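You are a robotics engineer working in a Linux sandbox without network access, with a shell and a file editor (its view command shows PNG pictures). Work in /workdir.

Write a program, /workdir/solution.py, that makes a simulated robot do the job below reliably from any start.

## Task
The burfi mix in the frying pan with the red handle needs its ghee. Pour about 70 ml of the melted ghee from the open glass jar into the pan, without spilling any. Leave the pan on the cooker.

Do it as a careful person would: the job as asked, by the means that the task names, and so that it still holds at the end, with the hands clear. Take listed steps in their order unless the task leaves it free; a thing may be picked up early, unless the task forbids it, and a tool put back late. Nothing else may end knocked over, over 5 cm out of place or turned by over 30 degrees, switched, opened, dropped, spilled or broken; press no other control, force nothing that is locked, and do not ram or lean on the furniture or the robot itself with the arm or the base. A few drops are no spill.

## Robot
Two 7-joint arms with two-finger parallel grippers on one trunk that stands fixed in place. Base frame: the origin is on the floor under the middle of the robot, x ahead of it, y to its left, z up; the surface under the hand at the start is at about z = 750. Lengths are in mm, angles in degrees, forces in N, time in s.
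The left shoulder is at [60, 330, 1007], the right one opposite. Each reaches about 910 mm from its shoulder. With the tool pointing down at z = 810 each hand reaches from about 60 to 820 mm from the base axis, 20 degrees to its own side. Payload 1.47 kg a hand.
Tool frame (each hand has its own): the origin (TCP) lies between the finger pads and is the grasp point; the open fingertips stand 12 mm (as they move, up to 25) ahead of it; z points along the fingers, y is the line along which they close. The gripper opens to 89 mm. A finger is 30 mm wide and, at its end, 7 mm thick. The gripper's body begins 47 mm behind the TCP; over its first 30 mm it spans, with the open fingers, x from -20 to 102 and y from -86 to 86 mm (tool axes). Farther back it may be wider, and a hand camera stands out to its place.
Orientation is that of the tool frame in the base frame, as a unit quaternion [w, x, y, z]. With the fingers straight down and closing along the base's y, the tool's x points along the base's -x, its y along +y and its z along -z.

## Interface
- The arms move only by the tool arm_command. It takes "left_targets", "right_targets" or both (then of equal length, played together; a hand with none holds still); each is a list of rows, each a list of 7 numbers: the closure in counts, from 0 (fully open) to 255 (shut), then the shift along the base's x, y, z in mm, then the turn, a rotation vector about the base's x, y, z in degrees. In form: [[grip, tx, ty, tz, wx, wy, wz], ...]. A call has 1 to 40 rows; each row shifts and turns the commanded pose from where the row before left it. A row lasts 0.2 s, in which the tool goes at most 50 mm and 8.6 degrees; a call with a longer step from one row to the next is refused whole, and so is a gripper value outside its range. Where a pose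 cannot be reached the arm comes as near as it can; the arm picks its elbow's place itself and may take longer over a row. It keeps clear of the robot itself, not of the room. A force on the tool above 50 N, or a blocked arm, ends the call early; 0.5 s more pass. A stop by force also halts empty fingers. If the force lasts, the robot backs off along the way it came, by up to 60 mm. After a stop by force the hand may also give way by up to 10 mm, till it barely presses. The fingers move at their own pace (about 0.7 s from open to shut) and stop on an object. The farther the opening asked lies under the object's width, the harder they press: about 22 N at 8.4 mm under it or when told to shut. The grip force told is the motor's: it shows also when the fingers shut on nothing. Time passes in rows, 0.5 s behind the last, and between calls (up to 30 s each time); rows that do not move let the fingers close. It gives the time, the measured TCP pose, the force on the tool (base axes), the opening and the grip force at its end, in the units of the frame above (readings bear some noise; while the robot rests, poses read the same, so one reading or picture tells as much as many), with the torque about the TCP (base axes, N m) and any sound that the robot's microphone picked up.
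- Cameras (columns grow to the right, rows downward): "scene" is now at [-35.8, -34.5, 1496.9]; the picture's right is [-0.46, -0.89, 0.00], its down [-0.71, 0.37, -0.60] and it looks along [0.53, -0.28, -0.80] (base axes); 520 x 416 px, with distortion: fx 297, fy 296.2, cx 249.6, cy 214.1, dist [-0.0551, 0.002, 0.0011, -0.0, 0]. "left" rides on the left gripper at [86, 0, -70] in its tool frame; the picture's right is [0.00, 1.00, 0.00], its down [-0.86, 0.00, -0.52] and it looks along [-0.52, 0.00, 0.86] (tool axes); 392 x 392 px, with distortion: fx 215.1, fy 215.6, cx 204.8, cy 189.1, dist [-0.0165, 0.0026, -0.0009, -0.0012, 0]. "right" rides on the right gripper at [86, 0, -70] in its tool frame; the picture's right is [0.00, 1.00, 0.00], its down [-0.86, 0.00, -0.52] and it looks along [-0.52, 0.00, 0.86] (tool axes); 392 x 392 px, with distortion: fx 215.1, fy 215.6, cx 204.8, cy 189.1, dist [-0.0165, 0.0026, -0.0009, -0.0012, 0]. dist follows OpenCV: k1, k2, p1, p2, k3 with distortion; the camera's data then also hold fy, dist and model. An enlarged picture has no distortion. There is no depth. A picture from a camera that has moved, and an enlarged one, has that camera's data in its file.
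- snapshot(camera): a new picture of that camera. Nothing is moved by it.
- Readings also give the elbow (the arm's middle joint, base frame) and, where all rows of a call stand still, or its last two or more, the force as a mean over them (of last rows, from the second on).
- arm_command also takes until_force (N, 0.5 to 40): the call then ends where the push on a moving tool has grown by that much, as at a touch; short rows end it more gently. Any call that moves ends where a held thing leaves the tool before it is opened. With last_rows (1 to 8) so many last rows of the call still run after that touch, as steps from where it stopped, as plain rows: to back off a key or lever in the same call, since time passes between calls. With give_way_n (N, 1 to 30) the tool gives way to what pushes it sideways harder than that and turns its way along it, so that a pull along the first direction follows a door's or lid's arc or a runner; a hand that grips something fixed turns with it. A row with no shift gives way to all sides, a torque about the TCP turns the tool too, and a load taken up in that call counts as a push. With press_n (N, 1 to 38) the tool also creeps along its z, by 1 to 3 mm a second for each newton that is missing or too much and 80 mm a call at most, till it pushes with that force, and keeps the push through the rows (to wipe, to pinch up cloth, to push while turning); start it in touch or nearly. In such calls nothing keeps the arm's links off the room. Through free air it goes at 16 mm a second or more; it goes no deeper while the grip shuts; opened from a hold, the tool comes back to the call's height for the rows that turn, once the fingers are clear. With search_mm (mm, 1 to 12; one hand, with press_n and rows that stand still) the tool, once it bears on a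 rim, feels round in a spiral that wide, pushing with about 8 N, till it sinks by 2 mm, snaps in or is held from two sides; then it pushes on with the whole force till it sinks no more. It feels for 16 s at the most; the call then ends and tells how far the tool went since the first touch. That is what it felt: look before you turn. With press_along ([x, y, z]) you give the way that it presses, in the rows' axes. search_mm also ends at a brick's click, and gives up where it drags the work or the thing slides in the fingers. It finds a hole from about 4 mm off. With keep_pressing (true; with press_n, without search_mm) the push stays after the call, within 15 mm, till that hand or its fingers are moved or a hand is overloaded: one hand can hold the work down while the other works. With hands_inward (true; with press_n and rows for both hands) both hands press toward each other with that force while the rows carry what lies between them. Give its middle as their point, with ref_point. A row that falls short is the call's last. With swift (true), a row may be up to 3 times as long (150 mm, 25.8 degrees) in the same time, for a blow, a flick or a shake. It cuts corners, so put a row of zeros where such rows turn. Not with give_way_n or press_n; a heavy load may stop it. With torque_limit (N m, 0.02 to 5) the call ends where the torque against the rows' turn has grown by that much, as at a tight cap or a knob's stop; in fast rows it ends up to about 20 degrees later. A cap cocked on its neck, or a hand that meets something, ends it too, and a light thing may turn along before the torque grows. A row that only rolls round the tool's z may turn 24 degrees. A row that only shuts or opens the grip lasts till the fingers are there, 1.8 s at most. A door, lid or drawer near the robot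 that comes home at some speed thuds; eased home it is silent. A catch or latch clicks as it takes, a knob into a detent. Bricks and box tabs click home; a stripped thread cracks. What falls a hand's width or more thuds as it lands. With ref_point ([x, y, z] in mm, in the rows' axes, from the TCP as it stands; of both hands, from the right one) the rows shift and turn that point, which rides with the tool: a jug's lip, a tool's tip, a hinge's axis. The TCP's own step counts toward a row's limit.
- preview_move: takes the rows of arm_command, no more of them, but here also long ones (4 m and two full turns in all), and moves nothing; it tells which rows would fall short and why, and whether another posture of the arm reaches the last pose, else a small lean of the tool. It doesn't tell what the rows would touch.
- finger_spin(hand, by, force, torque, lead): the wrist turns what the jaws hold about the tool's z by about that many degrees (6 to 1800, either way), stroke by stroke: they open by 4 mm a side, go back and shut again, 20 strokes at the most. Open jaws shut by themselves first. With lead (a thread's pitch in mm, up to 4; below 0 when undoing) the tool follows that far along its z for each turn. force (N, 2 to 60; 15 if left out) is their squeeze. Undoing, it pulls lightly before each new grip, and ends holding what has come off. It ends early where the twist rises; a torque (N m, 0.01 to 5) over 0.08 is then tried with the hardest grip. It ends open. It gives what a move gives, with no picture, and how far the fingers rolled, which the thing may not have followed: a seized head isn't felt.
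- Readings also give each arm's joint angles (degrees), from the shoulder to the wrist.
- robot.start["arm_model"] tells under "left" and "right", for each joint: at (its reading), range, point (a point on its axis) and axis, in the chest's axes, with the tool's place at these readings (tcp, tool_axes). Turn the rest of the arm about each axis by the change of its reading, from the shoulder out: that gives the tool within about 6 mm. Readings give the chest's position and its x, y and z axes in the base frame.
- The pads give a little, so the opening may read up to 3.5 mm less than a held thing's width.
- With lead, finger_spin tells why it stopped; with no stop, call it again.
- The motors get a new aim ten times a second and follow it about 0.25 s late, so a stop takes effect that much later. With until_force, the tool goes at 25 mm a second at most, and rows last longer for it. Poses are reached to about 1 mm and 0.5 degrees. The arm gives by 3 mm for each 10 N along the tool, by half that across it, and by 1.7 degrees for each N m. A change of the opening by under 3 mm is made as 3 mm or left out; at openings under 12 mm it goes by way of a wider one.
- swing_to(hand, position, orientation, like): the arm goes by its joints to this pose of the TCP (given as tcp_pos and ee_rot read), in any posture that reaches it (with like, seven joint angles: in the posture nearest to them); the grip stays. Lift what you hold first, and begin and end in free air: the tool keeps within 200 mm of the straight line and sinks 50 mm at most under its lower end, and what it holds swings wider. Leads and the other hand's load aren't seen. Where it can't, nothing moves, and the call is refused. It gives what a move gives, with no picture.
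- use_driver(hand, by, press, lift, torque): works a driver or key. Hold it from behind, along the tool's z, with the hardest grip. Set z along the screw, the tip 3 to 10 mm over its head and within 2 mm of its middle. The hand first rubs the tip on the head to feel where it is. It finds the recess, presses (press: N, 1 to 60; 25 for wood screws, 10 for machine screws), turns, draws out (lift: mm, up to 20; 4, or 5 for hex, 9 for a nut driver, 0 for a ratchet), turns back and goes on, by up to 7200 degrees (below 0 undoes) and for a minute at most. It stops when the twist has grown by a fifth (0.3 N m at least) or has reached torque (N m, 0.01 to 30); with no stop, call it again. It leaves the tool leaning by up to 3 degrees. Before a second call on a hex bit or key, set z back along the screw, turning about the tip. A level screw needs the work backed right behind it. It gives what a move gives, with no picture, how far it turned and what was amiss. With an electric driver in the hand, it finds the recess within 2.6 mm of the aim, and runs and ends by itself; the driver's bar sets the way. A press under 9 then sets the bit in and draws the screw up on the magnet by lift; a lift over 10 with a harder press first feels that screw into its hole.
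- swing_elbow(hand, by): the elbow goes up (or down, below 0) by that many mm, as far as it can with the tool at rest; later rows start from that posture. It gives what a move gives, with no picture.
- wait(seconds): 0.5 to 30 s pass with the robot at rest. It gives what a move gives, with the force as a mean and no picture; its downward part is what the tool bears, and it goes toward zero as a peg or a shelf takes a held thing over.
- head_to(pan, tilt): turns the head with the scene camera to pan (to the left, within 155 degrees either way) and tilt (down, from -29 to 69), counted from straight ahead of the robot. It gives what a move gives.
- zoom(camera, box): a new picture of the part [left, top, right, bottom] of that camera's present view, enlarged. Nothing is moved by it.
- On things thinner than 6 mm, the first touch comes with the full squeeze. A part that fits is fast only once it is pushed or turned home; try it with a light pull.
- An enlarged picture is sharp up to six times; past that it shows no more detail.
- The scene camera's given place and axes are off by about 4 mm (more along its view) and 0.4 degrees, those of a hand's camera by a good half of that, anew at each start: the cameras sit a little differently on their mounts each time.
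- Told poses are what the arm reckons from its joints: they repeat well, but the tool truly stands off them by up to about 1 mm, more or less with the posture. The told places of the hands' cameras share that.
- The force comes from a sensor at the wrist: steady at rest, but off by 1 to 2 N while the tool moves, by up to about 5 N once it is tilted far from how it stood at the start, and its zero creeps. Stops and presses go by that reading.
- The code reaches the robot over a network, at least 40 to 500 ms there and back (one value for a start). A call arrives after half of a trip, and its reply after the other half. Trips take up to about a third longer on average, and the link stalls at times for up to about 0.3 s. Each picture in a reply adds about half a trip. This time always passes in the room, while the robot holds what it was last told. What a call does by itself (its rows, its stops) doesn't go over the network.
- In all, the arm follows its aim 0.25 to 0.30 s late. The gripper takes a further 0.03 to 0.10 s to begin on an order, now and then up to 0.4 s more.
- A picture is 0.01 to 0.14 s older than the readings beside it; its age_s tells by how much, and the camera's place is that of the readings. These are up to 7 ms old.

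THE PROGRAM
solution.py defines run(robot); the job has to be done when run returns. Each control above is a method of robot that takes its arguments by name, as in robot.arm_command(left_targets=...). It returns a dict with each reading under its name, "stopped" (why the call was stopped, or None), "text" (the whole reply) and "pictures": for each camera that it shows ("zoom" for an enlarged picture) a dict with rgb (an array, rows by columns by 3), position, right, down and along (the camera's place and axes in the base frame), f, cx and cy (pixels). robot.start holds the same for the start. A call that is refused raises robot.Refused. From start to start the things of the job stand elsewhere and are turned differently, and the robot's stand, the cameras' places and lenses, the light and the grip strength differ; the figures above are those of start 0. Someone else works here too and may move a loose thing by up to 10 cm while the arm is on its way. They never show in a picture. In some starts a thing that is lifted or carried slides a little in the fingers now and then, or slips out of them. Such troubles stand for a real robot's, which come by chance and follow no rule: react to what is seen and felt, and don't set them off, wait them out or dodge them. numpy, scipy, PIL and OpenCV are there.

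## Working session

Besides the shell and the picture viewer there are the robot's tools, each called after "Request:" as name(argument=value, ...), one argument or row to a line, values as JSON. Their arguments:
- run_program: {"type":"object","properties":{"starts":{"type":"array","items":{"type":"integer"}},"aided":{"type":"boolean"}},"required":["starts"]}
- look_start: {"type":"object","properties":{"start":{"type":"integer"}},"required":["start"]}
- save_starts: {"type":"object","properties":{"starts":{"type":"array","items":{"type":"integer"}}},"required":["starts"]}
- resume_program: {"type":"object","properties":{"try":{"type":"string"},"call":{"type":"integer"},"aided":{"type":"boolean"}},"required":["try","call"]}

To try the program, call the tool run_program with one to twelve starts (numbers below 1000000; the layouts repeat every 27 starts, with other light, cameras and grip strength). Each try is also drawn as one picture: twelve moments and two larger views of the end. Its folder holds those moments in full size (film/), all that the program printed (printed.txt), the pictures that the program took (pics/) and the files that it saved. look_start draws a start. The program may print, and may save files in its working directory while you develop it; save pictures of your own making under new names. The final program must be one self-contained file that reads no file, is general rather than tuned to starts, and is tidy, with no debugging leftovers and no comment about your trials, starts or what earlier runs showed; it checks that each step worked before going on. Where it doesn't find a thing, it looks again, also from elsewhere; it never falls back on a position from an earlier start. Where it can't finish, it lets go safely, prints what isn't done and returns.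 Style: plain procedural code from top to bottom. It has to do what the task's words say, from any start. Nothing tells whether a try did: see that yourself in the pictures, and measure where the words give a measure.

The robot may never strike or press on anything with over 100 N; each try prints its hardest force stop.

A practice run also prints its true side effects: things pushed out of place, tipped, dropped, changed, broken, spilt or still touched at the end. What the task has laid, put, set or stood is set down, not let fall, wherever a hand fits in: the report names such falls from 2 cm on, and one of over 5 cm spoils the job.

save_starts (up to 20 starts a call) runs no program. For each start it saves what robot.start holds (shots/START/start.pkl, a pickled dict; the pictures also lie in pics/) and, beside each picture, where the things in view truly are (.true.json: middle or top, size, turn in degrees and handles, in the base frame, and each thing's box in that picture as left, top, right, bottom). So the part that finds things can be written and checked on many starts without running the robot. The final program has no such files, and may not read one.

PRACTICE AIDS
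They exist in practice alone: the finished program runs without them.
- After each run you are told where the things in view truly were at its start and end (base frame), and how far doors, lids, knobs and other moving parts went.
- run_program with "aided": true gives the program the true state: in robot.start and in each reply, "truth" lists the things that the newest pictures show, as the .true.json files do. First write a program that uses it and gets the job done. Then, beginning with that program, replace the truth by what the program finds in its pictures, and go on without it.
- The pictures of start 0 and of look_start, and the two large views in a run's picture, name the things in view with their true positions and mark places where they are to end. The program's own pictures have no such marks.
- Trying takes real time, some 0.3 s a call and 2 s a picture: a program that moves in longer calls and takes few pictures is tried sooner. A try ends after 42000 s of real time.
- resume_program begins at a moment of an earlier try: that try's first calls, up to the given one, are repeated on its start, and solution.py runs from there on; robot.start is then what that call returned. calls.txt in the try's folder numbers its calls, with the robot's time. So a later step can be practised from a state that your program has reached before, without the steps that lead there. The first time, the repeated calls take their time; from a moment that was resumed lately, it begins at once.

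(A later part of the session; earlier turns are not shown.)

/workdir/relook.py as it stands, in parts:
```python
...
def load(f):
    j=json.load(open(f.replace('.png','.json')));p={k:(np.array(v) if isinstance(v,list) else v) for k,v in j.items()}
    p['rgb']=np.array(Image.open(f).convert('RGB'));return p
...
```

Request:
run_program(
  starts=[2024,2025,2026,2027,2028,2029,2030,2031,2032,2033,2034,2035],
)

```text
start 2024: the program ran to its end; ended at 61 s after 46 calls; force stops 0; side effects: none; picture: runs/053_start2024/film.png
truly, at the start (base frame, mm): ghee jar middle [419.0, 68.0, 799.0], turned -7.0 degrees; frying pan middle [526.0, -203.0, 854.0], turned -64.0 degrees; plus key middle [415.0, -98.0, 811.0], slid to -0.0 (shut 0.0, open 0.0); minus key middle [415.0, -75.0, 811.0], slid to -0.0 (shut 0.0, open 0.0); heat key middle [415.0, -302.0, 811.0], slid to -0.0 (shut 0.0, open 0.0); power key middle [415.0, -325.0, 811.0], slid to -0.0 (shut 0.0, open 0.0); ghee jar lid middle [370.0, 160.0, 757.0], turned 90.0 degrees; mixer jar lid middle [378.0, 275.0, 769.0], turned 90.0 degrees
truly, at the end (base frame, mm): ghee jar middle [417.0, 65.0, 799.0], turned -8.0 degrees; frying pan middle [526.0, -203.0, 854.0], turned -64.0 degrees; ghee jar lid middle [370.0, 160.0, 757.0], turned 90.0 degrees; minus key middle [415.0, -75.0, 811.0], slid to -0.0 (shut 0.0, open 0.0); plus key middle [415.0, -98.0, 811.0], slid to -0.0 (shut 0.0, open 0.0); mixer jar lid middle [378.0, 275.0, 769.0], turned 90.0 degrees; wooden paddle middle [482.0, 263.0, 755.0], turned 90.0 degrees; speed knob middle [384.0, 377.0, 800.0], turned to 0.0 degrees (shut 0.0, open 120.0); white plate middle [649.0, 105.0, 760.0], turned 90.0 degrees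; burfi portion middle [567.0, 299.0, 771.0]; mixer grinder middle [434.0, 463.0, 816.0], turned -30.0 degrees; induction cooker middle [582.0, -200.0, 781.0], turned 90.0 degrees; wooden board middle [625.0, 325.0, 756.0], turned 93.0 degrees; heat key middle [415.0, -302.0, 811.0], slid to -0.0 (shut 0.0, open 0.0); burfi portion middle [623.0, 358.0, 772.0]; burfi portion middle [678.0, 309.0, 771.0]
truly, parts that move: plus key slides from 0 (shut) to 0 (open) mm: -0 at the start, -0 to -0 on the way, -0 at the end; minus key slides from 0 (shut) to 0 (open) mm: -0 at the start, -0 to -0 on the way, -0 at the end; heat key slides from 0 (shut) to 0 (open) mm: -0 at the start, -0 to -0 on the way, -0 at the end; power key slides from 0 (shut) to 0 (open) mm: -0 at the start, -0 to -0 on the way, -0 at the end; speed knob turns from 0 (shut) to 120 (open) degrees: 0 at the start, 0 to 0 on the way, 0 at the end
Poured about 67 ml of ghee into the pan.

start 2025: the program ran to its end; ended at 53 s after 46 calls; force stops 0; side effects: none; picture: runs/053_start2025/film.png
truly, at the start (base frame, mm): ghee jar middle [290.0, -57.0, 799.0], turned -170.0 degrees; frying pan middle [607.0, -217.0, 854.0], turned -3.0 degrees; power key middle [365.0, -325.0, 811.0], slid to -0.0 (shut 0.0, open 0.0); heat key middle [365.0, -302.0, 811.0], slid to -0.0 (shut 0.0, open 0.0); minus key middle [365.0, -75.0, 811.0], slid to -0.0 (shut 0.0, open 0.0); plus key middle [365.0, -98.0, 811.0], slid to -0.0 (shut 0.0, open 0.0); checked towel middle [355.0, -492.0, 754.0], its own corners [[412.0, -598.0, 751.0], [409.0, -374.0, 751.0], [290.0, -390.0, 763.0], [294.0, -609.0, 757.0]], 34% lying open; ghee lump middle [512.0, -422.0, 763.0]; ghee jar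 lid middle [320.0, 160.0, 757.0], turned 90.0 degrees; induction cooker middle [532.0, -200.0, 781.0], turned 90.0 degrees; flowered plate middle [537.0, -441.0, 760.0], turned 90.0 degrees; polythene sheet middle [573.0, -417.0, 764.0], its own corners [[635.0, -459.0, 771.0], [563.0, -344.0, 776.0], [564.0, -357.0, 777.0], [618.0, -458.0, 797.0]], 44% lying open; white plate middle [599.0, 105.0, 760.0], turned 90.0 degrees; wooden paddle middle [432.0, 262.0, 755.0], turned 90.0 degrees
truly, at the end (base frame, mm): ghee jar middle [290.0, -60.0, 799.0], turned -172.0 degrees; frying pan middle [607.0, -217.0, 854.0], turned -3.0 degrees; minus key middle [365.0, -75.0, 811.0], slid to -0.0 (shut 0.0, open 0.0); plus key middle [365.0, -98.0, 811.0], slid to -0.0 (shut 0.0, open 0.0); ghee jar lid middle [320.0, 160.0, 757.0], turned 90.0 degrees; heat key middle [365.0, -302.0, 811.0], slid to -0.0 (shut 0.0, open 0.0); power key middle [365.0, -325.0, 811.0], slid to -0.0 (shut 0.0, open 0.0); mixer grinder middle [384.0, 463.0, 816.0], turned -30.0 degrees; induction cooker middle [532.0, -200.0, 781.0], turned 90.0 degrees; mixer jar lid middle [328.0, 275.0, 769.0], turned 90.0 degrees; speed knob middle [334.0, 377.0, 800.0], turned to 0.0 degrees (shut 0.0, open 120.0); wooden paddle middle [432.0, 262.0, 755.0], turned 90.0 degrees; white plate middle [599.0, 105.0, 760.0], turned 90.0 degrees
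truly, parts that move: power key slides from 0 (shut) to 0 (open) mm: -0 at the start, -0 to -0 on the way, -0 at the end; heat key slides from 0 (shut) to 0 (open) mm: -0 at the start, -0 to -0 on the way, -0 at the end; minus key slides from 0 (shut) to 0 (open) mm: -0 at the start, -0 to -0 on the way, -0 at the end; plus key slides from 0 (shut) to 0 (open) mm: -0 at the start, -0 to -0 on the way, -0 at the end; speed knob turns from 0 (shut) to 120 (open) degrees: 0 at the start, 0 to 0 on the way, 0 at the end
Poured about 71 ml of ghee into the pan.

start 2026: the program ran to its end; ended at 80 s after 46 calls; force stops 0; side effects: none; picture: runs/053_start2026/film.png
truly, at the start (base frame, mm): ghee jar middle [357.0, 80.0, 799.0], turned 87.0 degrees; frying pan middle [580.0, -208.0, 854.0], turned -108.0 degrees; ghee jar lid middle [320.0, 160.0, 757.0], turned 90.0 degrees; mixer jar lid middle [328.0, 275.0, 769.0], turned 90.0 degrees; wooden paddle middle [432.0, 262.0, 755.0], turned 90.0 degrees; minus key middle [365.0, -75.0, 811.0], slid to -0.0 (shut 0.0, open 0.0); speed knob middle [334.0, 377.0, 800.0], turned to 0.0 degrees (shut 0.0, open 120.0); heat key middle [365.0, -302.0, 811.0], slid to -0.0 (shut 0.0, open 0.0); plus key middle [365.0, -98.0, 811.0], slid to -0.0 (shut 0.0, open 0.0); power key middle [365.0, -325.0, 811.0], slid to -0.0 (shut 0.0, open 0.0); burfi portion middle [518.0, 299.0, 771.0]; white plate middle [599.0, 105.0, 760.0], turned 90.0 degrees; mixer grinder middle [384.0, 463.0, 816.0], turned -30.0 degrees
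truly, at the end (base frame, mm): ghee jar middle [357.0, 82.0, 799.0], turned 88.0 degrees; frying pan middle [580.0, -208.0, 854.0], turned -108.0 degrees; ghee jar lid middle [320.0, 160.0, 757.0], turned 90.0 degrees; minus key middle [365.0, -75.0, 811.0], slid to -0.0 (shut 0.0, open 0.0); plus key middle [365.0, -98.0, 811.0], slid to -0.0 (shut 0.0, open 0.0); mixer jar lid middle [328.0, 275.0, 769.0], turned 90.0 degrees; wooden paddle middle [432.0, 262.0, 755.0], turned 90.0 degrees; speed knob middle [334.0, 377.0, 800.0], turned to 0.0 degrees (shut 0.0, open 120.0); burfi portion middle [518.0, 299.0, 771.0]; mixer grinder middle [384.0, 463.0, 816.0], turned -30.0 degrees; white plate middle [599.0, 105.0, 760.0], turned 90.0 degrees; induction cooker middle [532.0, -200.0, 781.0], turned 90.0 degrees; wooden board middle [575.0, 325.0, 756.0], turned 93.0 degrees; burfi portion middle [573.0, 357.0, 772.0]; burfi portion middle [628.0, 308.0, 771.0]
truly, parts that move: minus key slides from 0 (shut) to 0 (open) mm: -0 at the start, -0 to -0 on the way, -0 at the end; speed knob turns from 0 (shut) to 120 (open) degrees: 0 at the start, 0 to 0 on the way, 0 at the end; heat key slides from 0 (shut) to 0 (open) mm: -0 at the start, -0 to -0 on the way, -0 at the end; plus key slides from 0 (shut) to 0 (open) mm: -0 at the start, -0 to -0 on the way, -0 at the end; power key slides from 0 (shut) to 0 (open) mm: -0 at the start, -0 to -0 on the way, -0 at the end
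Poured about 65 ml of ghee into the pan.

start 2027: the program ran to its end; ended at 56 s after 46 calls; force stops 0; side effects: none; picture: runs/053_start2027/film.png
truly, at the start (base frame, mm): ghee jar middle [310.0, 24.0, 799.0], turned -52.0 degrees; frying pan middle [593.0, -197.0, 854.0], turned -62.0 degrees; heat key middle [365.0, -302.0, 811.0], slid to -0.0 (shut 0.0, open 0.0); power key middle [365.0, -325.0, 811.0], slid to -0.0 (shut 0.0, open 0.0); plus key middle [365.0, -98.0, 811.0], slid to -0.0 (shut 0.0, open 0.0); minus key middle [365.0, -75.0, 811.0], slid to -0.0 (shut 0.0, open 0.0); induction cooker middle [532.0, -200.0, 781.0], turned 90.0 degrees; ghee lump middle [512.0, -422.0, 763.0]; ghee jar lid middle [320.0, 160.0, 757.0], turned 90.0 degrees; polythene sheet middle [573.0, -417.0, 764.0], its own corners [[635.0, -459.0, 771.0], [563.0, -344.0, 776.0], [565.0, -357.0, 777.0], [618.0, -458.0, 797.0]], 44% lying open; flowered plate middle [537.0, -441.0, 760.0], turned 90.0 degrees; checked towel middle [355.0, -492.0, 754.0], its own corners [[412.0, -598.0, 751.0], [410.0, -374.0, 751.0], [291.0, -390.0, 763.0], [294.0, -609.0, 757.0]], 34% lying open; wooden paddle middle [432.0, 263.0, 755.0], turned 90.0 degrees; mixer jar lid middle [328.0, 275.0, 769.0], turned 90.0 degrees
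truly, at the end (base frame, mm): ghee jar middle [311.0, 24.0, 799.0], turned -53.0 degrees; frying pan middle [593.0, -197.0, 854.0], turned -62.0 degrees; minus key middle [365.0, -75.0, 811.0], slid to -0.0 (shut 0.0, open 0.0); plus key middle [365.0, -98.0, 811.0], slid to -0.0 (shut 0.0, open 0.0); ghee jar lid middle [320.0, 160.0, 757.0], turned 90.0 degrees; mixer jar lid middle [328.0, 275.0, 769.0], turned 90.0 degrees; wooden paddle middle [432.0, 263.0, 755.0], turned 90.0 degrees; mixer grinder middle [384.0, 463.0, 816.0], turned -30.0 degrees; heat key middle [365.0, -302.0, 811.0], slid to -0.0 (shut 0.0, open 0.0); speed knob middle [334.0, 377.0, 800.0], turned to 0.0 degrees (shut 0.0, open 120.0); induction cooker middle [532.0, -200.0, 781.0], turned 90.0 degrees; white plate middle [599.0, 105.0, 760.0], turned 90.0 degrees; burfi portion middle [517.0, 299.0, 771.0]
truly, parts that move: heat key slides from 0 (shut) to 0 (open) mm: -0 at the start, -0 to -0 on the way, -0 at the end; power key slides from 0 (shut) to 0 (open) mm: -0 at the start, -0 to -0 on the way, -0 at the end; plus key slides from 0 (shut) to 0 (open) mm: -0 at the start, -0 to -0 on the way, -0 at the end; minus key slides from 0 (shut) to 0 (open) mm: -0 at the start, -0 to -0 on the way, -0 at the end; speed knob turns from 0 (shut) to 120 (open) degrees: 0 at the start, 0 to 0 on the way, 0 at the end
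Poured about 68 ml of ghee into the pan.

start 2028: the program ran to its end; ended at 61 s after 46 calls; force stops 0; side effects: none; picture: runs/053_start2028/film.png
truly, at the start (base frame, mm): ghee jar middle [326.0, 23.0, 799.0], turned -57.0 degrees; frying pan middle [564.0, -191.0, 854.0], turned 3.0 degrees; heat key middle [365.0, -302.0, 811.0], slid to -0.0 (shut 0.0, open 0.0); power key middle [365.0, -325.0, 811.0], slid to -0.0 (shut 0.0, open 0.0); plus key middle [365.0, -98.0, 811.0], slid to -0.0 (shut 0.0, open 0.0); minus key middle [365.0, -75.0, 811.0], slid to -0.0 (shut 0.0, open 0.0); induction cooker middle [532.0, -200.0, 781.0], turned 90.0 degrees; ghee lump middle [512.0, -422.0, 763.0]; polythene sheet middle [573.0, -417.0, 764.0], its own corners [[635.0, -459.0, 771.0], [563.0, -344.0, 776.0], [564.0, -357.0, 777.0], [618.0, -458.0, 797.0]], 44% lying open; flowered plate middle [537.0, -441.0, 760.0], turned 90.0 degrees; ghee jar lid middle [320.0, 160.0, 757.0], turned 90.0 degrees; checked towel middle [355.0, -492.0, 754.0], its own corners [[412.0, -598.0, 751.0], [409.0, -374.0, 751.0], [290.0, -390.0, 763.0], [294.0, -609.0, 757.0]], 34% lying open
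truly, at the end (base frame, mm): ghee jar middle [327.0, 22.0, 799.0], turned -57.0 degrees; frying pan middle [564.0, -191.0, 854.0], turned 3.0 degrees; minus key middle [365.0, -75.0, 811.0], slid to -0.0 (shut 0.0, open 0.0); plus key middle [365.0, -98.0, 811.0], slid to -0.0 (shut 0.0, open 0.0); ghee jar lid middle [320.0, 160.0, 757.0], turned 90.0 degrees; mixer jar lid middle [328.0, 275.0, 769.0], turned 90.0 degrees; wooden paddle middle [432.0, 262.0, 755.0], turned 90.0 degrees; mixer grinder middle [384.0, 463.0, 816.0], turned -30.0 degrees; speed knob middle [334.0, 377.0, 800.0], turned to 0.0 degrees (shut 0.0, open 120.0); heat key middle [365.0, -302.0, 811.0], slid to -0.0 (shut 0.0, open 0.0); white plate middle [599.0, 105.0, 760.0], turned 90.0 degrees; induction cooker middle [532.0, -200.0, 781.0], turned 90.0 degrees; power key middle [365.0, -325.0, 811.0], slid to -0.0 (shut 0.0, open 0.0); burfi portion middle [518.0, 299.0, 771.0]
truly, parts that move: heat key slides from 0 (shut) to 0 (open) mm: -0 at the start, -0 to -0 on the way, -0 at the end; power key slides from 0 (shut) to 0 (open) mm: -0 at the start, -0 to -0 on the way, -0 at the end; plus key slides from 0 (shut) to 0 (open) mm: -0 at the start, -0 to -0 on the way, -0 at the end; minus key slides from 0 (shut) to 0 (open) mm: -0 at the start, -0 to -0 on the way, -0 at the end; speed knob turns from 0 (shut) to 120 (open) degrees: 0 at the start, 0 to 0 on the way, 0 at the end
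Poured about 67 ml of ghee into the pan.

start 2029: the program ran to its end; ended at 74 s after 60 calls; force stops 0; side effects: none; picture: runs/053_start2029/film.png
truly, at the start (base frame, mm): ghee jar middle [333.0, 65.0, 799.0], turned -23.0 degrees; frying pan middle [573.0, -199.0, 854.0], turned -29.0 degrees; plus key middle [365.0, -98.0, 811.0], slid to -0.0 (shut 0.0, open 0.0); minus key middle [365.0, -75.0, 811.0], slid to -0.0 (shut 0.0, open 0.0); heat key middle [365.0, -302.0, 811.0], slid to -0.0 (shut 0.0, open 0.0); power key middle [365.0, -325.0, 811.0], slid to -0.0 (shut 0.0, open 0.0); ghee jar lid middle [320.0, 160.0, 757.0], turned 90.0 degrees; induction cooker middle [532.0, -200.0, 781.0], turned 90.0 degrees; wooden paddle middle [432.0, 263.0, 755.0], turned 90.0 degrees; mixer jar lid middle [328.0, 275.0, 769.0], turned 90.0 degrees; white plate middle [599.0, 105.0, 760.0], turned 90.0 degrees; burfi portion middle [517.0, 299.0, 771.0]; speed knob middle [334.0, 377.0, 800.0], turned to 0.0 degrees (shut 0.0, open 120.0)
truly, at the end (base frame, mm): ghee jar middle [331.0, 69.0, 799.0], turned -25.0 degrees; frying pan middle [573.0, -199.0, 854.0], turned -29.0 degrees; ghee jar lid middle [320.0, 160.0, 757.0], turned 90.0 degrees; minus key middle [365.0, -75.0, 811.0], slid to -0.0 (shut 0.0, open 0.0); plus key middle [365.0, -98.0, 811.0], slid to -0.0 (shut 0.0, open 0.0); mixer jar lid middle [328.0, 275.0, 769.0], turned 90.0 degrees; wooden paddle middle [432.0, 263.0, 755.0], turned 90.0 degrees; speed knob middle [334.0, 377.0, 800.0], turned to 0.0 degrees (shut 0.0, open 120.0); mixer grinder middle [384.0, 463.0, 816.0], turned -30.0 degrees; burfi portion middle [517.0, 299.0, 771.0];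 white plate middle [599.0, 105.0, 760.0], turned 90.0 degrees; induction cooker middle [532.0, -200.0, 781.0], turned 90.0 degrees; wooden board middle [575.0, 325.0, 756.0], turned 93.0 degrees; burfi portion middle [573.0, 358.0, 772.0]
truly, parts that move: plus key slides from 0 (shut) to 0 (open) mm: -0 at the start, -0 to -0 on the way, -0 at the end; minus key slides from 0 (shut) to 0 (open) mm: -0 at the start, -0 to -0 on the way, -0 at the end; heat key slides from 0 (shut) to 0 (open) mm: -0 at the start, -0 to -0 on the way, -0 at the end; power key slides from 0 (shut) to 0 (open) mm: -0 at the start, -0 to -0 on the way, -0 at the end; speed knob turns from 0 (shut) to 120 (open) degrees: 0 at the start, 0 to 0 on the way, 0 at the end
Poured about 73 ml of ghee into the pan.

start 2030: the program ran to its end; ended at 71 s after 63 calls; force stops 0; side effects: none; picture: runs/053_start2030/film.png
truly, at the start (base frame, mm): ghee jar middle [340.0, 105.0, 799.0], turned 163.0 degrees; frying pan middle [483.0, -189.0, 854.0], turned -162.0 degrees; heat key middle [365.0, -252.0, 811.0], slid to -0.0 (shut 0.0, open 0.0); power key middle [365.0, -275.0, 811.0], slid to -0.0 (shut 0.0, open 0.0); plus key middle [365.0, -48.0, 811.0], slid to -0.0 (shut 0.0, open 0.0); minus key middle [365.0, -25.0, 811.0], slid to -0.0 (shut 0.0, open 0.0); induction cooker middle [532.0, -150.0, 781.0], turned 90.0 degrees; ghee jar lid middle [320.0, 210.0, 757.0], turned 90.0 degrees
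truly, at the end (base frame, mm): ghee jar middle [339.0, 103.0, 799.0], turned 155.0 degrees; frying pan middle [483.0, -189.0, 854.0], turned -162.0 degrees; minus key middle [365.0, -25.0, 811.0], slid to -0.0 (shut 0.0, open 0.0); ghee jar lid middle [320.0, 210.0, 757.0], turned 90.0 degrees; plus key middle [365.0, -48.0, 811.0], slid to -0.0 (shut 0.0, open 0.0); mixer jar lid middle [328.0, 325.0, 769.0], turned 90.0 degrees; wooden paddle middle [432.0, 313.0, 755.0], turned 90.0 degrees; speed knob middle [334.0, 427.0, 800.0], turned to 0.0 degrees (shut 0.0, open 120.0); mixer grinder middle [384.0, 513.0, 816.0], turned -30.0 degrees; white plate middle [599.0, 155.0, 760.0], turned 90.0 degrees; burfi portion middle [517.0, 349.0, 771.0]; induction cooker middle [532.0, -150.0, 781.0], turned 90.0 degrees; heat key middle [365.0, -252.0, 811.0], slid to -0.0 (shut 0.0, open 0.0); wooden board middle [575.0, 375.0, 756.0], turned 93.0 degrees; burfi portion middle [573.0, 408.0, 772.0]; burfi portion middle [628.0, 359.0, 771.0]
truly, parts that move: heat key slides from 0 (shut) to 0 (open) mm: -0 at the start, -0 to -0 on the way, -0 at the end; power key slides from 0 (shut) to 0 (open) mm: -0 at the start, -0 to -0 on the way, -0 at the end; plus key slides from 0 (shut) to 0 (open) mm: -0 at the start, -0 to -0 on the way, -0 at the end; minus key slides from 0 (shut) to 0 (open) mm: -0 at the start, -0 to -0 on the way, -0 at the end; speed knob turns from 0 (shut) to 120 (open) degrees: 0 at the start, 0 to 0 on the way, 0 at the end
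Poured about 77 ml of ghee into the pan.

start 2031: the program ran to its end; ended at 54 s after 51 calls; force stops 0; side effects: none; picture: runs/053_start2031/film.png
truly, at the start (base frame, mm): ghee jar middle [368.0, 133.0, 799.0], turned 13.0 degrees; frying pan middle [573.0, -140.0, 854.0], turned 12.0 degrees; heat key middle [414.0, -202.0, 811.0], slid to -0.0 (shut 0.0, open 0.0); power key middle [414.0, -225.0, 811.0], slid to -0.0 (shut 0.0, open 0.0); minus key middle [414.0, 25.0, 811.0], slid to -0.0 (shut 0.0, open 0.0); plus key middle [414.0, 2.0, 811.0], slid to -0.0 (shut 0.0, open 0.0); ghee jar lid middle [370.0, 260.0, 757.0], turned 90.0 degrees; induction cooker middle [582.0, -100.0, 781.0], turned 90.0 degrees; mixer jar lid middle [378.0, 375.0, 769.0], turned 90.0 degrees; wooden paddle middle [482.0, 362.0, 755.0], turned 90.0 degrees
truly, at the end (base frame, mm): ghee jar middle [367.0, 133.0, 799.0], turned 14.0 degrees; frying pan middle [573.0, -140.0, 854.0], turned 12.0 degrees; minus key middle [415.0, 25.0, 811.0], slid to -0.0 (shut 0.0, open 0.0); ghee jar lid middle [370.0, 260.0, 757.0], turned 90.0 degrees; plus key middle [415.0, 2.0, 811.0], slid to -0.0 (shut 0.0, open 0.0); mixer jar lid middle [378.0, 375.0, 769.0], turned 90.0 degrees; wooden paddle middle [482.0, 362.0, 755.0], turned 90.0 degrees; speed knob middle [384.0, 477.0, 800.0], turned to 0.0 degrees (shut 0.0, open 120.0); mixer grinder middle [434.0, 563.0, 816.0], turned -30.0 degrees; white plate middle [649.0, 205.0, 760.0], turned 90.0 degrees; heat key middle [415.0, -202.0, 811.0], slid to -0.0 (shut 0.0, open 0.0); burfi portion middle [568.0, 399.0, 771.0]; induction cooker middle [582.0, -100.0, 781.0], turned 90.0 degrees
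truly, parts that move: heat key slides from 0 (shut) to 0 (open) mm: -0 at the start, -0 to -0 on the way, -0 at the end; power key slides from 0 (shut) to 0 (open) mm: -0 at the start, -0 to -0 on the way, -0 at the end; minus key slides from 0 (shut) to 0 (open) mm: -0 at the start, -0 to -0 on the way, -0 at the end; plus key slides from 0 (shut) to 0 (open) mm: -0 at the start, -0 to -0 on the way, -0 at the end; speed knob turns from 0 (shut) to 120 (open) degrees: 0 at the start, 0 to 0 on the way, 0 at the end
Poured about 72 ml of ghee into the pan.

start 2032: the program ran to its end; ended at 57 s after 46 calls; force stops 0; side effects: none; picture: runs/053_start2032/film.png
truly, at the start (base frame, mm): ghee jar middle [257.0, 103.0, 799.0], turned 169.0 degrees; frying pan middle [521.0, -142.0, 854.0], turned 142.0 degrees; heat key middle [315.0, -252.0, 811.0], slid to -0.0 (shut 0.0, open 0.0); power key middle [315.0, -275.0, 811.0], slid to -0.0 (shut 0.0, open 0.0); minus key middle [315.0, -25.0, 811.0], slid to -0.0 (shut 0.0, open 0.0); plus key middle [315.0, -48.0, 811.0], slid to -0.0 (shut 0.0, open 0.0); induction cooker middle [482.0, -150.0, 781.0], turned 90.0 degrees; ghee jar lid middle [270.0, 210.0, 757.0], turned 90.0 degrees; white plate middle [549.0, 155.0, 760.0], turned 90.0 degrees; wooden paddle middle [382.0, 313.0, 755.0], turned 90.0 degrees; ghee lump middle [462.0, -372.0, 763.0]; mixer jar lid middle [278.0, 325.0, 769.0], turned 90.0 degrees; burfi portion middle [467.0, 349.0, 771.0]; polythene sheet middle [523.0, -367.0, 764.0], its own corners [[585.0, -409.0, 771.0], [513.0, -294.0, 776.0], [515.0, -307.0, 777.0], [568.0, -408.0, 797.0]], 44% lying open; flowered plate middle [487.0, -391.0, 760.0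], turned 90.0 degrees; checked towel middle [305.0, -442.0, 754.0], its own corners [[362.0, -548.0, 751.0], [360.0, -324.0, 751.0], [241.0, -340.0, 763.0], [244.0, -559.0, 757.0]], 34% lying open
truly, at the end (base frame, mm): ghee jar middle [257.0, 104.0, 799.0], turned 165.0 degrees; frying pan middle [521.0, -142.0, 854.0], turned 142.0 degrees; ghee jar lid middle [270.0, 210.0, 757.0], turned 90.0 degrees; minus key middle [315.0, -25.0, 811.0], slid to -0.0 (shut 0.0, open 0.0); plus key middle [315.0, -48.0, 811.0], slid to -0.0 (shut 0.0, open 0.0); mixer jar lid middle [278.0, 325.0, 769.0], turned 90.0 degrees; wooden paddle middle [382.0, 313.0, 755.0], turned 90.0 degrees; mixer grinder middle [334.0, 513.0, 816.0], turned -30.0 degrees; speed knob middle [284.0, 427.0, 800.0], turned to 0.0 degrees (shut 0.0, open 120.0); white plate middle [549.0, 155.0, 760.0], turned 90.0 degrees; burfi portion middle [467.0, 349.0, 771.0]; induction cooker middle [482.0, -150.0, 781.0], turned 90.0 degrees; burfi portion middle [523.0, 408.0, 772.0]
truly, parts that move: heat key slides from 0 (shut) to 0 (open) mm: -0 at the start, -0 to -0 on the way, -0 at the end; power key slides from 0 (shut) to 0 (open) mm: -0 at the start, -0 to -0 on the way, -0 at the end; minus key slides from 0 (shut) to 0 (open) mm: -0 at the start, -0 to -0 on the way, -0 at the end; plus key slides from 0 (shut) to 0 (open) mm: -0 at the start, -0 to -0 on the way, -0 at the end; speed knob turns from 0 (shut) to 120 (open) degrees: 0 at the start, 0 to 0 on the way, 0 at the end
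Poured about 68 ml of ghee into the pan.

start 2033: the program ran to its end; ended at 64 s after 47 calls; force stops 0; side effects: none; picture: runs/053_start2033/film.png
truly, at the start (base frame, mm): ghee jar middle [361.0, 71.0, 799.0], turned 6.0 degrees; frying pan middle [535.0, -139.0, 854.0], turned -3.0 degrees; heat key middle [365.0, -252.0, 811.0], slid to -0.0 (shut 0.0, open 0.0); power key middle [365.0, -275.0, 811.0], slid to -0.0 (shut 0.0, open 0.0); minus key middle [365.0, -25.0, 811.0], slid to -0.0 (shut 0.0, open 0.0); plus key middle [365.0, -48.0, 811.0], slid to -0.0 (shut 0.0, open 0.0); induction cooker middle [532.0, -150.0, 781.0], turned 90.0 degrees; ghee lump middle [512.0, -372.0, 763.0]; checked towel middle [355.0, -442.0, 754.0], its own corners [[412.0, -548.0, 751.0], [410.0, -324.0, 751.0], [291.0, -340.0, 763.0], [294.0, -559.0, 757.0]], 34% lying open; flowered plate middle [537.0, -391.0, 760.0], turned 90.0 degrees; polythene sheet middle [573.0, -367.0, 764.0], its own corners [[635.0, -409.0, 771.0], [563.0, -294.0, 776.0], [565.0, -307.0, 777.0], [618.0, -408.0, 797.0]], 44% lying open; ghee jar lid middle [320.0, 210.0, 757.0], turned 90.0 degrees; wooden paddle middle [432.0, 313.0, 755.0], turned 90.0 degrees; mixer jar lid middle [328.0, 325.0, 769.0], turned 90.0 degrees; white plate middle [599.0, 155.0, 760.0], turned 90.0 degrees
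truly, at the end (base frame, mm): ghee jar middle [361.0, 70.0, 799.0], turned 15.0 degrees; frying pan middle [535.0, -139.0, 854.0], turned -3.0 degrees; ghee jar lid middle [320.0, 210.0, 757.0], turned 90.0 degrees; minus key middle [365.0, -25.0, 811.0], slid to -0.0 (shut 0.0, open 0.0); plus key middle [365.0, -48.0, 811.0], slid to -0.0 (shut 0.0, open 0.0); mixer jar lid middle [328.0, 325.0, 769.0], turned 90.0 degrees; wooden paddle middle [432.0, 313.0, 755.0], turned 90.0 degrees; white plate middle [599.0, 155.0, 760.0], turned 90.0 degrees; speed knob middle [334.0, 427.0, 800.0], turned to 0.0 degrees (shut 0.0, open 120.0); burfi portion middle [517.0, 349.0, 771.0]; mixer grinder middle [384.0, 513.0, 816.0], turned -30.0 degrees; induction cooker middle [532.0, -150.0, 781.0], turned 90.0 degrees; wooden board middle [575.0, 375.0, 756.0], turned 93.0 degrees; heat key middle [365.0, -252.0, 811.0], slid to -0.0 (shut 0.0, open 0.0); burfi portion middle [573.0, 408.0, 772.0]; burfi portion middle [628.0, 359.0, 771.0]
truly, parts that move: heat key slides from 0 (shut) to 0 (open) mm: -0 at the start, -0 to -0 on the way, -0 at the end; power key slides from 0 (shut) to 0 (open) mm: -0 at the start, -0 to -0 on the way, -0 at the end; minus key slides from 0 (shut) to 0 (open) mm: -0 at the start, -0 to -0 on the way, -0 at the end; plus key slides from 0 (shut) to 0 (open) mm: -0 at the start, -0 to -0 on the way, -0 at the end; speed knob turns from 0 (shut) to 120 (open) degrees: 0 at the start, 0 to 0 on the way, 0 at the end
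Poured about 74 ml of ghee into the pan.

start 2034: the program ran to its end; ended at 66 s after 46 calls; force stops 0; side effects: none; picture: runs/053_start2034/film.png
truly, at the start (base frame, mm): ghee jar middle [433.0, 68.0, 799.0], turned -137.0 degrees; frying pan middle [587.0, -215.0, 854.0], turned 117.0 degrees; plus key middle [365.0, -98.0, 811.0], slid to -0.0 (shut 0.0, open 0.0); heat key middle [365.0, -302.0, 811.0], slid to -0.0 (shut 0.0, open 0.0); minus key middle [365.0, -75.0, 811.0], slid to -0.0 (shut 0.0, open 0.0); power key middle [365.0, -325.0, 811.0], slid to -0.0 (shut 0.0, open 0.0); induction cooker middle [532.0, -200.0, 781.0], turned 90.0 degrees; ghee jar lid middle [320.0, 160.0, 757.0], turned 90.0 degrees
truly, at the end (base frame, mm): ghee jar middle [434.0, 72.0, 799.0], turned -134.0 degrees; frying pan middle [587.0, -215.0, 854.0], turned 117.0 degrees; ghee jar lid middle [320.0, 160.0, 757.0], turned 90.0 degrees; minus key middle [365.0, -75.0, 811.0], slid to -0.0 (shut 0.0, open 0.0); plus key middle [365.0, -98.0, 811.0], slid to -0.0 (shut 0.0, open 0.0); wooden paddle middle [432.0, 263.0, 755.0], turned 90.0 degrees; mixer jar lid middle [328.0, 275.0, 769.0], turned 90.0 degrees; white plate middle [599.0, 105.0, 760.0], turned 90.0 degrees; burfi portion middle [517.0, 299.0, 771.0]; speed knob middle [334.0, 377.0, 800.0], turned to 0.0 degrees (shut 0.0, open 120.0); mixer grinder middle [384.0, 463.0, 816.0], turned -30.0 degrees; wooden board middle [575.0, 325.0, 756.0], turned 93.0 degrees; induction cooker middle [532.0, -200.0, 781.0], turned 90.0 degrees; burfi portion middle [573.0, 358.0, 772.0]; burfi portion middle [628.0, 309.0, 771.0]; heat key middle [365.0, -302.0, 811.0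], slid to -0.0 (shut 0.0, open 0.0)
truly, parts that move: plus key slides from 0 (shut) to 0 (open) mm: -0 at the start, -0 to -0 on the way, -0 at the end; heat key slides from 0 (shut) to 0 (open) mm: -0 at the start, -0 to -0 on the way, -0 at the end; minus key slides from 0 (shut) to 0 (open) mm: -0 at the start, -0 to -0 on the way, -0 at the end; power key slides from 0 (shut) to 0 (open) mm: -0 at the start, -0 to -0 on the way, -0 at the end; speed knob turns from 0 (shut) to 120 (open) degrees: 0 at the start, 0 to 0 on the way, 0 at the end
Poured about 66 ml of ghee into the pan.

start 2035: the program ran to its end; ended at 54 s after 46 calls; force stops 0; side effects: none; picture: runs/053_start2035/film.png
truly, at the start (base frame, mm): ghee jar middle [308.0, 76.0, 799.0], turned -68.0 degrees; frying pan middle [580.0, -122.0, 854.0], turned -100.0 degrees; plus key middle [365.0, -48.0, 811.0], slid to -0.0 (shut 0.0, open 0.0); minus key middle [365.0, -25.0, 811.0], slid to -0.0 (shut 0.0, open 0.0); ghee jar lid middle [320.0, 210.0, 757.0], turned 90.0 degrees; heat key middle [365.0, -252.0, 811.0], slid to -0.0 (shut 0.0, open 0.0); power key middle [365.0, -275.0, 811.0], slid to -0.0 (shut 0.0, open 0.0); mixer jar lid middle [328.0, 325.0, 769.0], turned 90.0 degrees; wooden paddle middle [432.0, 312.0, 755.0], turned 90.0 degrees; speed knob middle [334.0, 427.0, 800.0], turned to 0.0 degrees (shut 0.0, open 120.0); induction cooker middle [532.0, -150.0, 781.0], turned 90.0 degrees
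truly, at the end (base frame, mm): ghee jar middle [309.0, 78.0, 799.0], turned -66.0 degrees; frying pan middle [580.0, -122.0, 854.0], turned -100.0 degrees; minus key middle [365.0, -25.0, 811.0], slid to -0.0 (shut 0.0, open 0.0); plus key middle [365.0, -48.0, 811.0], slid to -0.0 (shut 0.0, open 0.0); ghee jar lid middle [320.0, 210.0, 757.0], turned 90.0 degrees; mixer jar lid middle [328.0, 325.0, 769.0], turned 90.0 degrees; wooden paddle middle [432.0, 312.0, 755.0], turned 90.0 degrees; mixer grinder middle [384.0, 513.0, 816.0], turned -30.0 degrees; speed knob middle [334.0, 427.0, 800.0], turned to 0.0 degrees (shut 0.0, open 120.0); induction cooker middle [532.0, -150.0, 781.0], turned 90.0 degrees; white plate middle [599.0, 155.0, 760.0], turned 90.0 degrees; burfi portion middle [518.0, 349.0, 771.0]
truly, parts that move: plus key slides from 0 (shut) to 0 (open) mm: -0 at the start, -0 to -0 on the way, -0 at the end; minus key slides from 0 (shut) to 0 (open) mm: -0 at the start, -0 to -0 on the way, -0 at the end; heat key slides from 0 (shut) to 0 (open) mm: -0 at the start, -0 to -0 on the way, -0 at the end; power key slides from 0 (shut) to 0 (open) mm: -0 at the start, -0 to -0 on the way, -0 at the end; speed knob turns from 0 (shut) to 120 (open) degrees: 0 at the start, 0 to 0 on the way, 0 at the end
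Poured about 67 ml of ghee into the pan.
```

```bash
cd /workdir && md5sum solution.py runs/053_start2035/solution.py && for s in 2024 2029 2030 2031 2033; do echo "$s: $(awk '{printf "%s:%s ",$2,substr($4,1,4)}' runs/053_start$s/calls.txt | cut -d' ' -f5- | sed 's/[0-9.]*:snap //g')"; done; python3 - <<'E'
import glob,json,numpy as np
from PIL import Image,ImageDraw
W=Image.new('RGB',(6*240,4*192))
for i,s in enumerate(range(2024,2036)):
    Z=[f for f in sorted(glob.glob(f'runs/053_start{s}/pics/*zoom.png')) if 1080<json.load(open(f[:-4]+'.json'))['position'][2]<1200]
    for k,f in enumerate((Z[2] if s not in(2029,2030) else Z[-5],Z[-1])):
        im=Image.open(f).convert('RGB').resize((192,192));ImageDraw.Draw(im).text((2,2),f"{s} {'before after'.split()[k]}",fill=(255,0,255))
        W.paste(im,(240*(i%6),192*(2*(i//6)+k)))
W.save('tmp_view.png')
E
```

```text
37f687f24f67715a9c83f4ba55ff54d6  solution.py
37f687f24f67715a9c83f4ba55ff54d6  runs/053_start2035/solution.py
2024: 9.5:swin 9.7:prev 12.1:arm_ 16.8:arm_ 20.6:arm_ 22.3:arm_ 22.9:zoom 26.5:arm_ 27.1:zoom 27.4:prev 29.8:arm_ 30.8:zoom 32.1:arm_ 32.6:zoom 33.9:arm_ 34.5:zoom 36.0:arm_ 36.5:zoom 45.8:arm_ 47.1:arm_ 47.7:zoom 49.2:wait 52.3:arm_ 55.0:arm_ 55.6:zoom 57.0:wait 58.1:arm_ 60.7:arm_ 
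2029: 9.7:swin 9.8:prev 12.1:arm_ 16.5:arm_ 20.1:arm_ 22.1:arm_ 22.4:zoom 24.8:arm_ 25.9:wait 27.0:wait 28.7:arm_ 28.8:prev 29.9:arm_ 34.3:arm_ 37.9:arm_ 39.3:arm_ 39.6:zoom 43.1:arm_ 43.4:zoom 43.6:prev 46.3:arm_ 46.8:zoom 47.8:arm_ 48.0:zoom 49.2:arm_ 49.5:zoom 51.1:arm_ 51.4:zoom 60.4:arm_ 61.6:arm_ 61.9:zoom 63.2:wait 66.3:arm_ 68.9:arm_ 69.2:zoom 70.4:wait 71.4:arm_ 73.9:arm_ 
2030: 8.4:swin 8.4:prev 10.8:arm_ 15.1:arm_ 18.6:arm_ 20.5:arm_ 20.6:zoom 22.2:arm_ 23.2:wait 24.5:arm_ 24.6:zoom 25.8:wait 27.6:arm_ 27.7:prev 28.6:arm_ 33.0:arm_ 36.5:arm_ 38.4:arm_ 38.5:zoom 42.0:arm_ 42.1:zoom 42.2:prev 45.0:arm_ 45.2:zoom 46.3:arm_ 46.5:zoom 47.5:arm_ 47.7:zoom 49.0:arm_ 49.1:zoom 57.9:arm_ 59.2:arm_ 59.4:zoom 60.5:wait 63.7:arm_ 66.3:arm_ 66.5:zoom 67.7:wait 68.8:arm_ 70.8:arm_ 
2031: 8.5:swin 8.6:prev 8.6:prev 8.7:prev 8.8:prev 8.8:prev 8.9:prev 11.5:arm_ 15.8:arm_ 19.4:arm_ 21.2:arm_ 21.4:zoom 24.9:arm_ 25.0:zoom 25.1:prev 27.9:arm_ 28.2:zoom 29.1:arm_ 29.3:zoom 30.4:arm_ 30.6:zoom 32.1:arm_ 32.2:zoom 41.1:arm_ 42.3:arm_ 42.5:zoom 43.7:wait 46.9:arm_ 49.6:arm_ 49.7:zoom 50.9:wait 51.9:arm_ 54.3:arm_ 
2033: 10.4:swin 10.6:prev 13.2:arm_ 18.0:arm_ 22.0:arm_ 23.3:arm_ 25.3:arm_ 25.8:zoom 29.6:arm_ 30.1:zoom 30.4:prev 33.0:arm_ 33.9:zoom 35.2:arm_ 35.7:zoom 37.1:arm_ 37.6:zoom 39.1:arm_ 39.7:zoom 49.0:arm_ 50.3:arm_ 50.9:zoom 52.3:wait 55.3:arm_ 57.9:arm_ 58.5:zoom 59.9:wait 61.1:arm_ 63.6:arm_ 
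```

View /workdir/tmp_view.png

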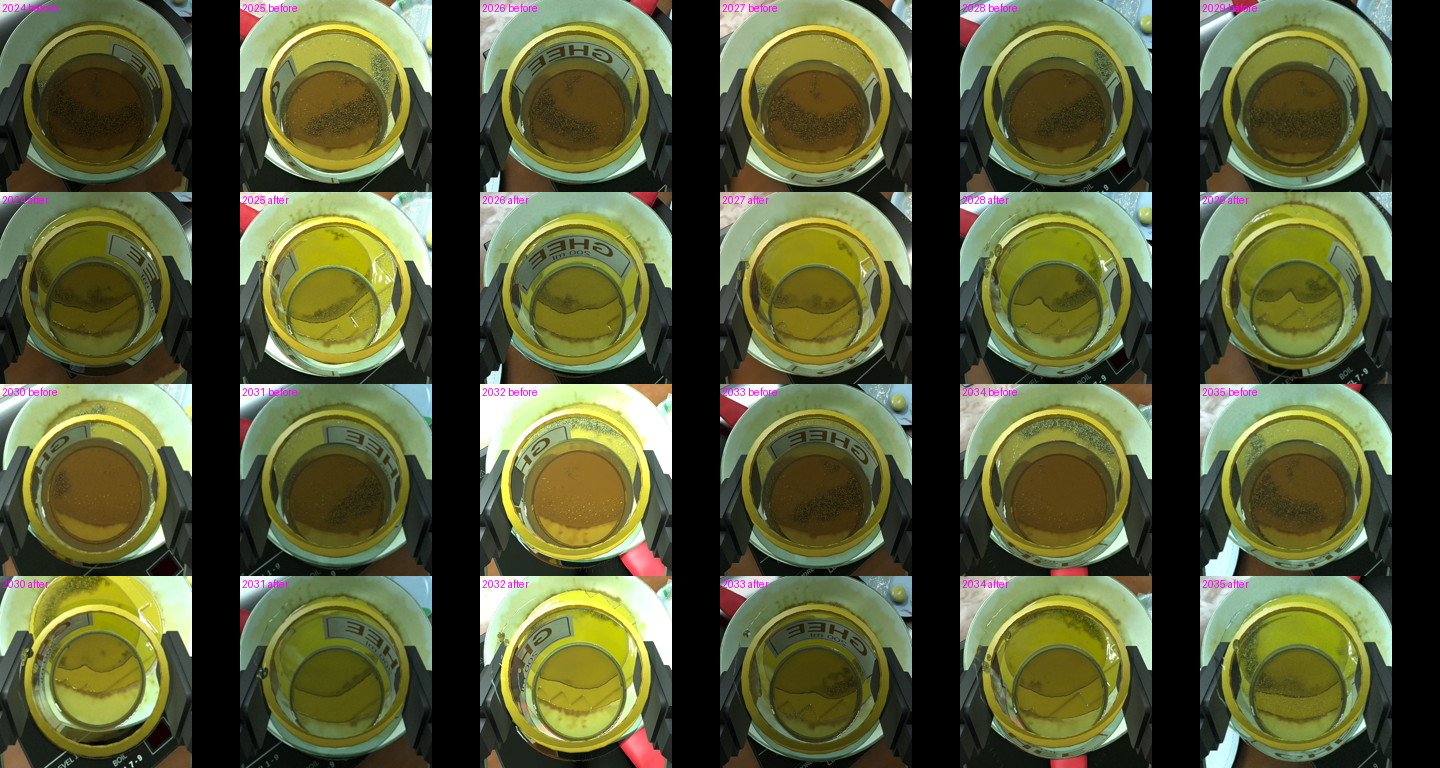

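View /workdir/runs/053_start2030/film.png

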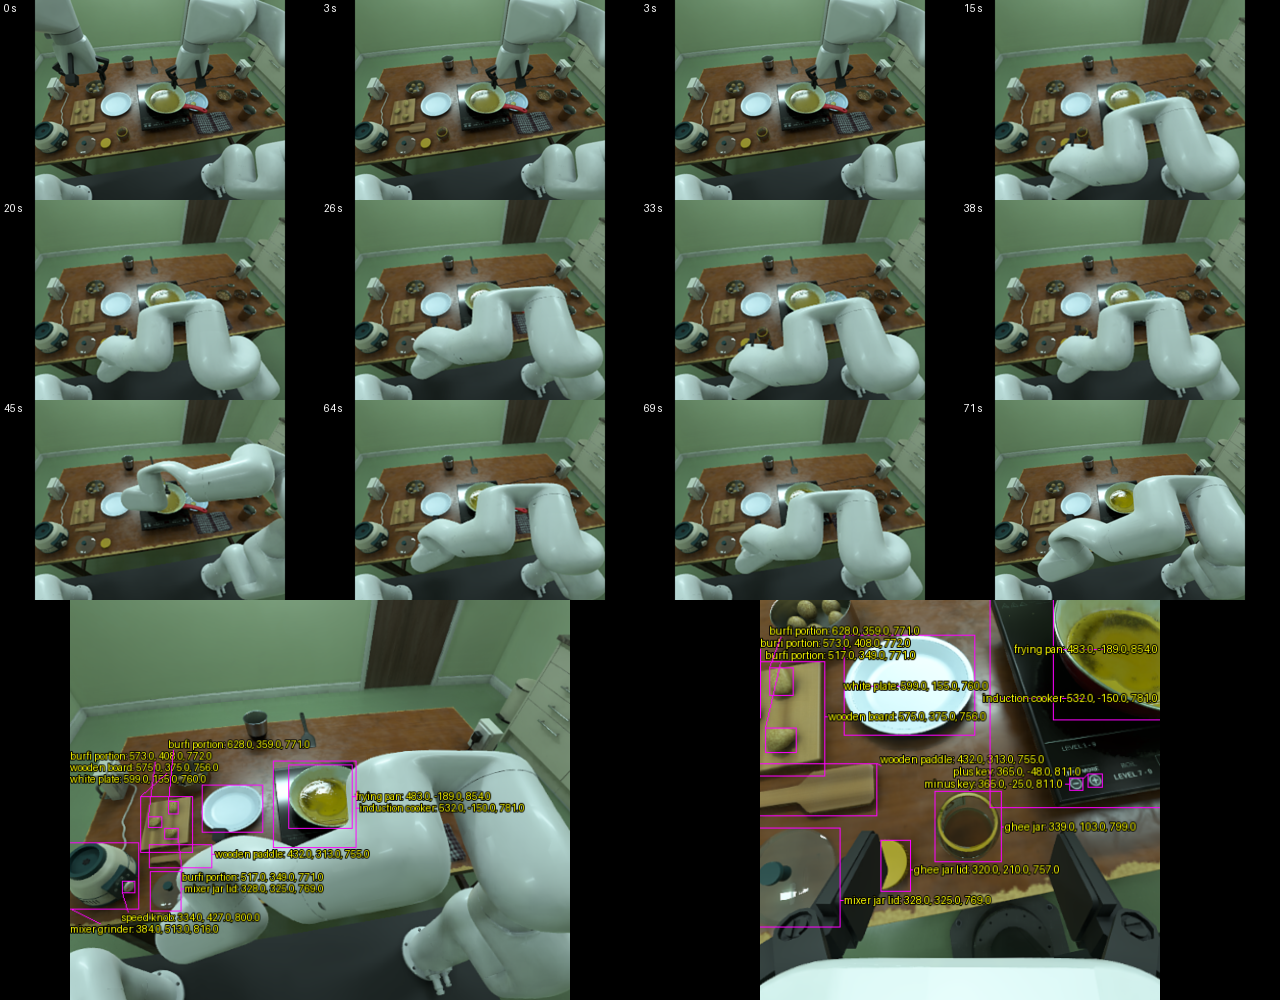

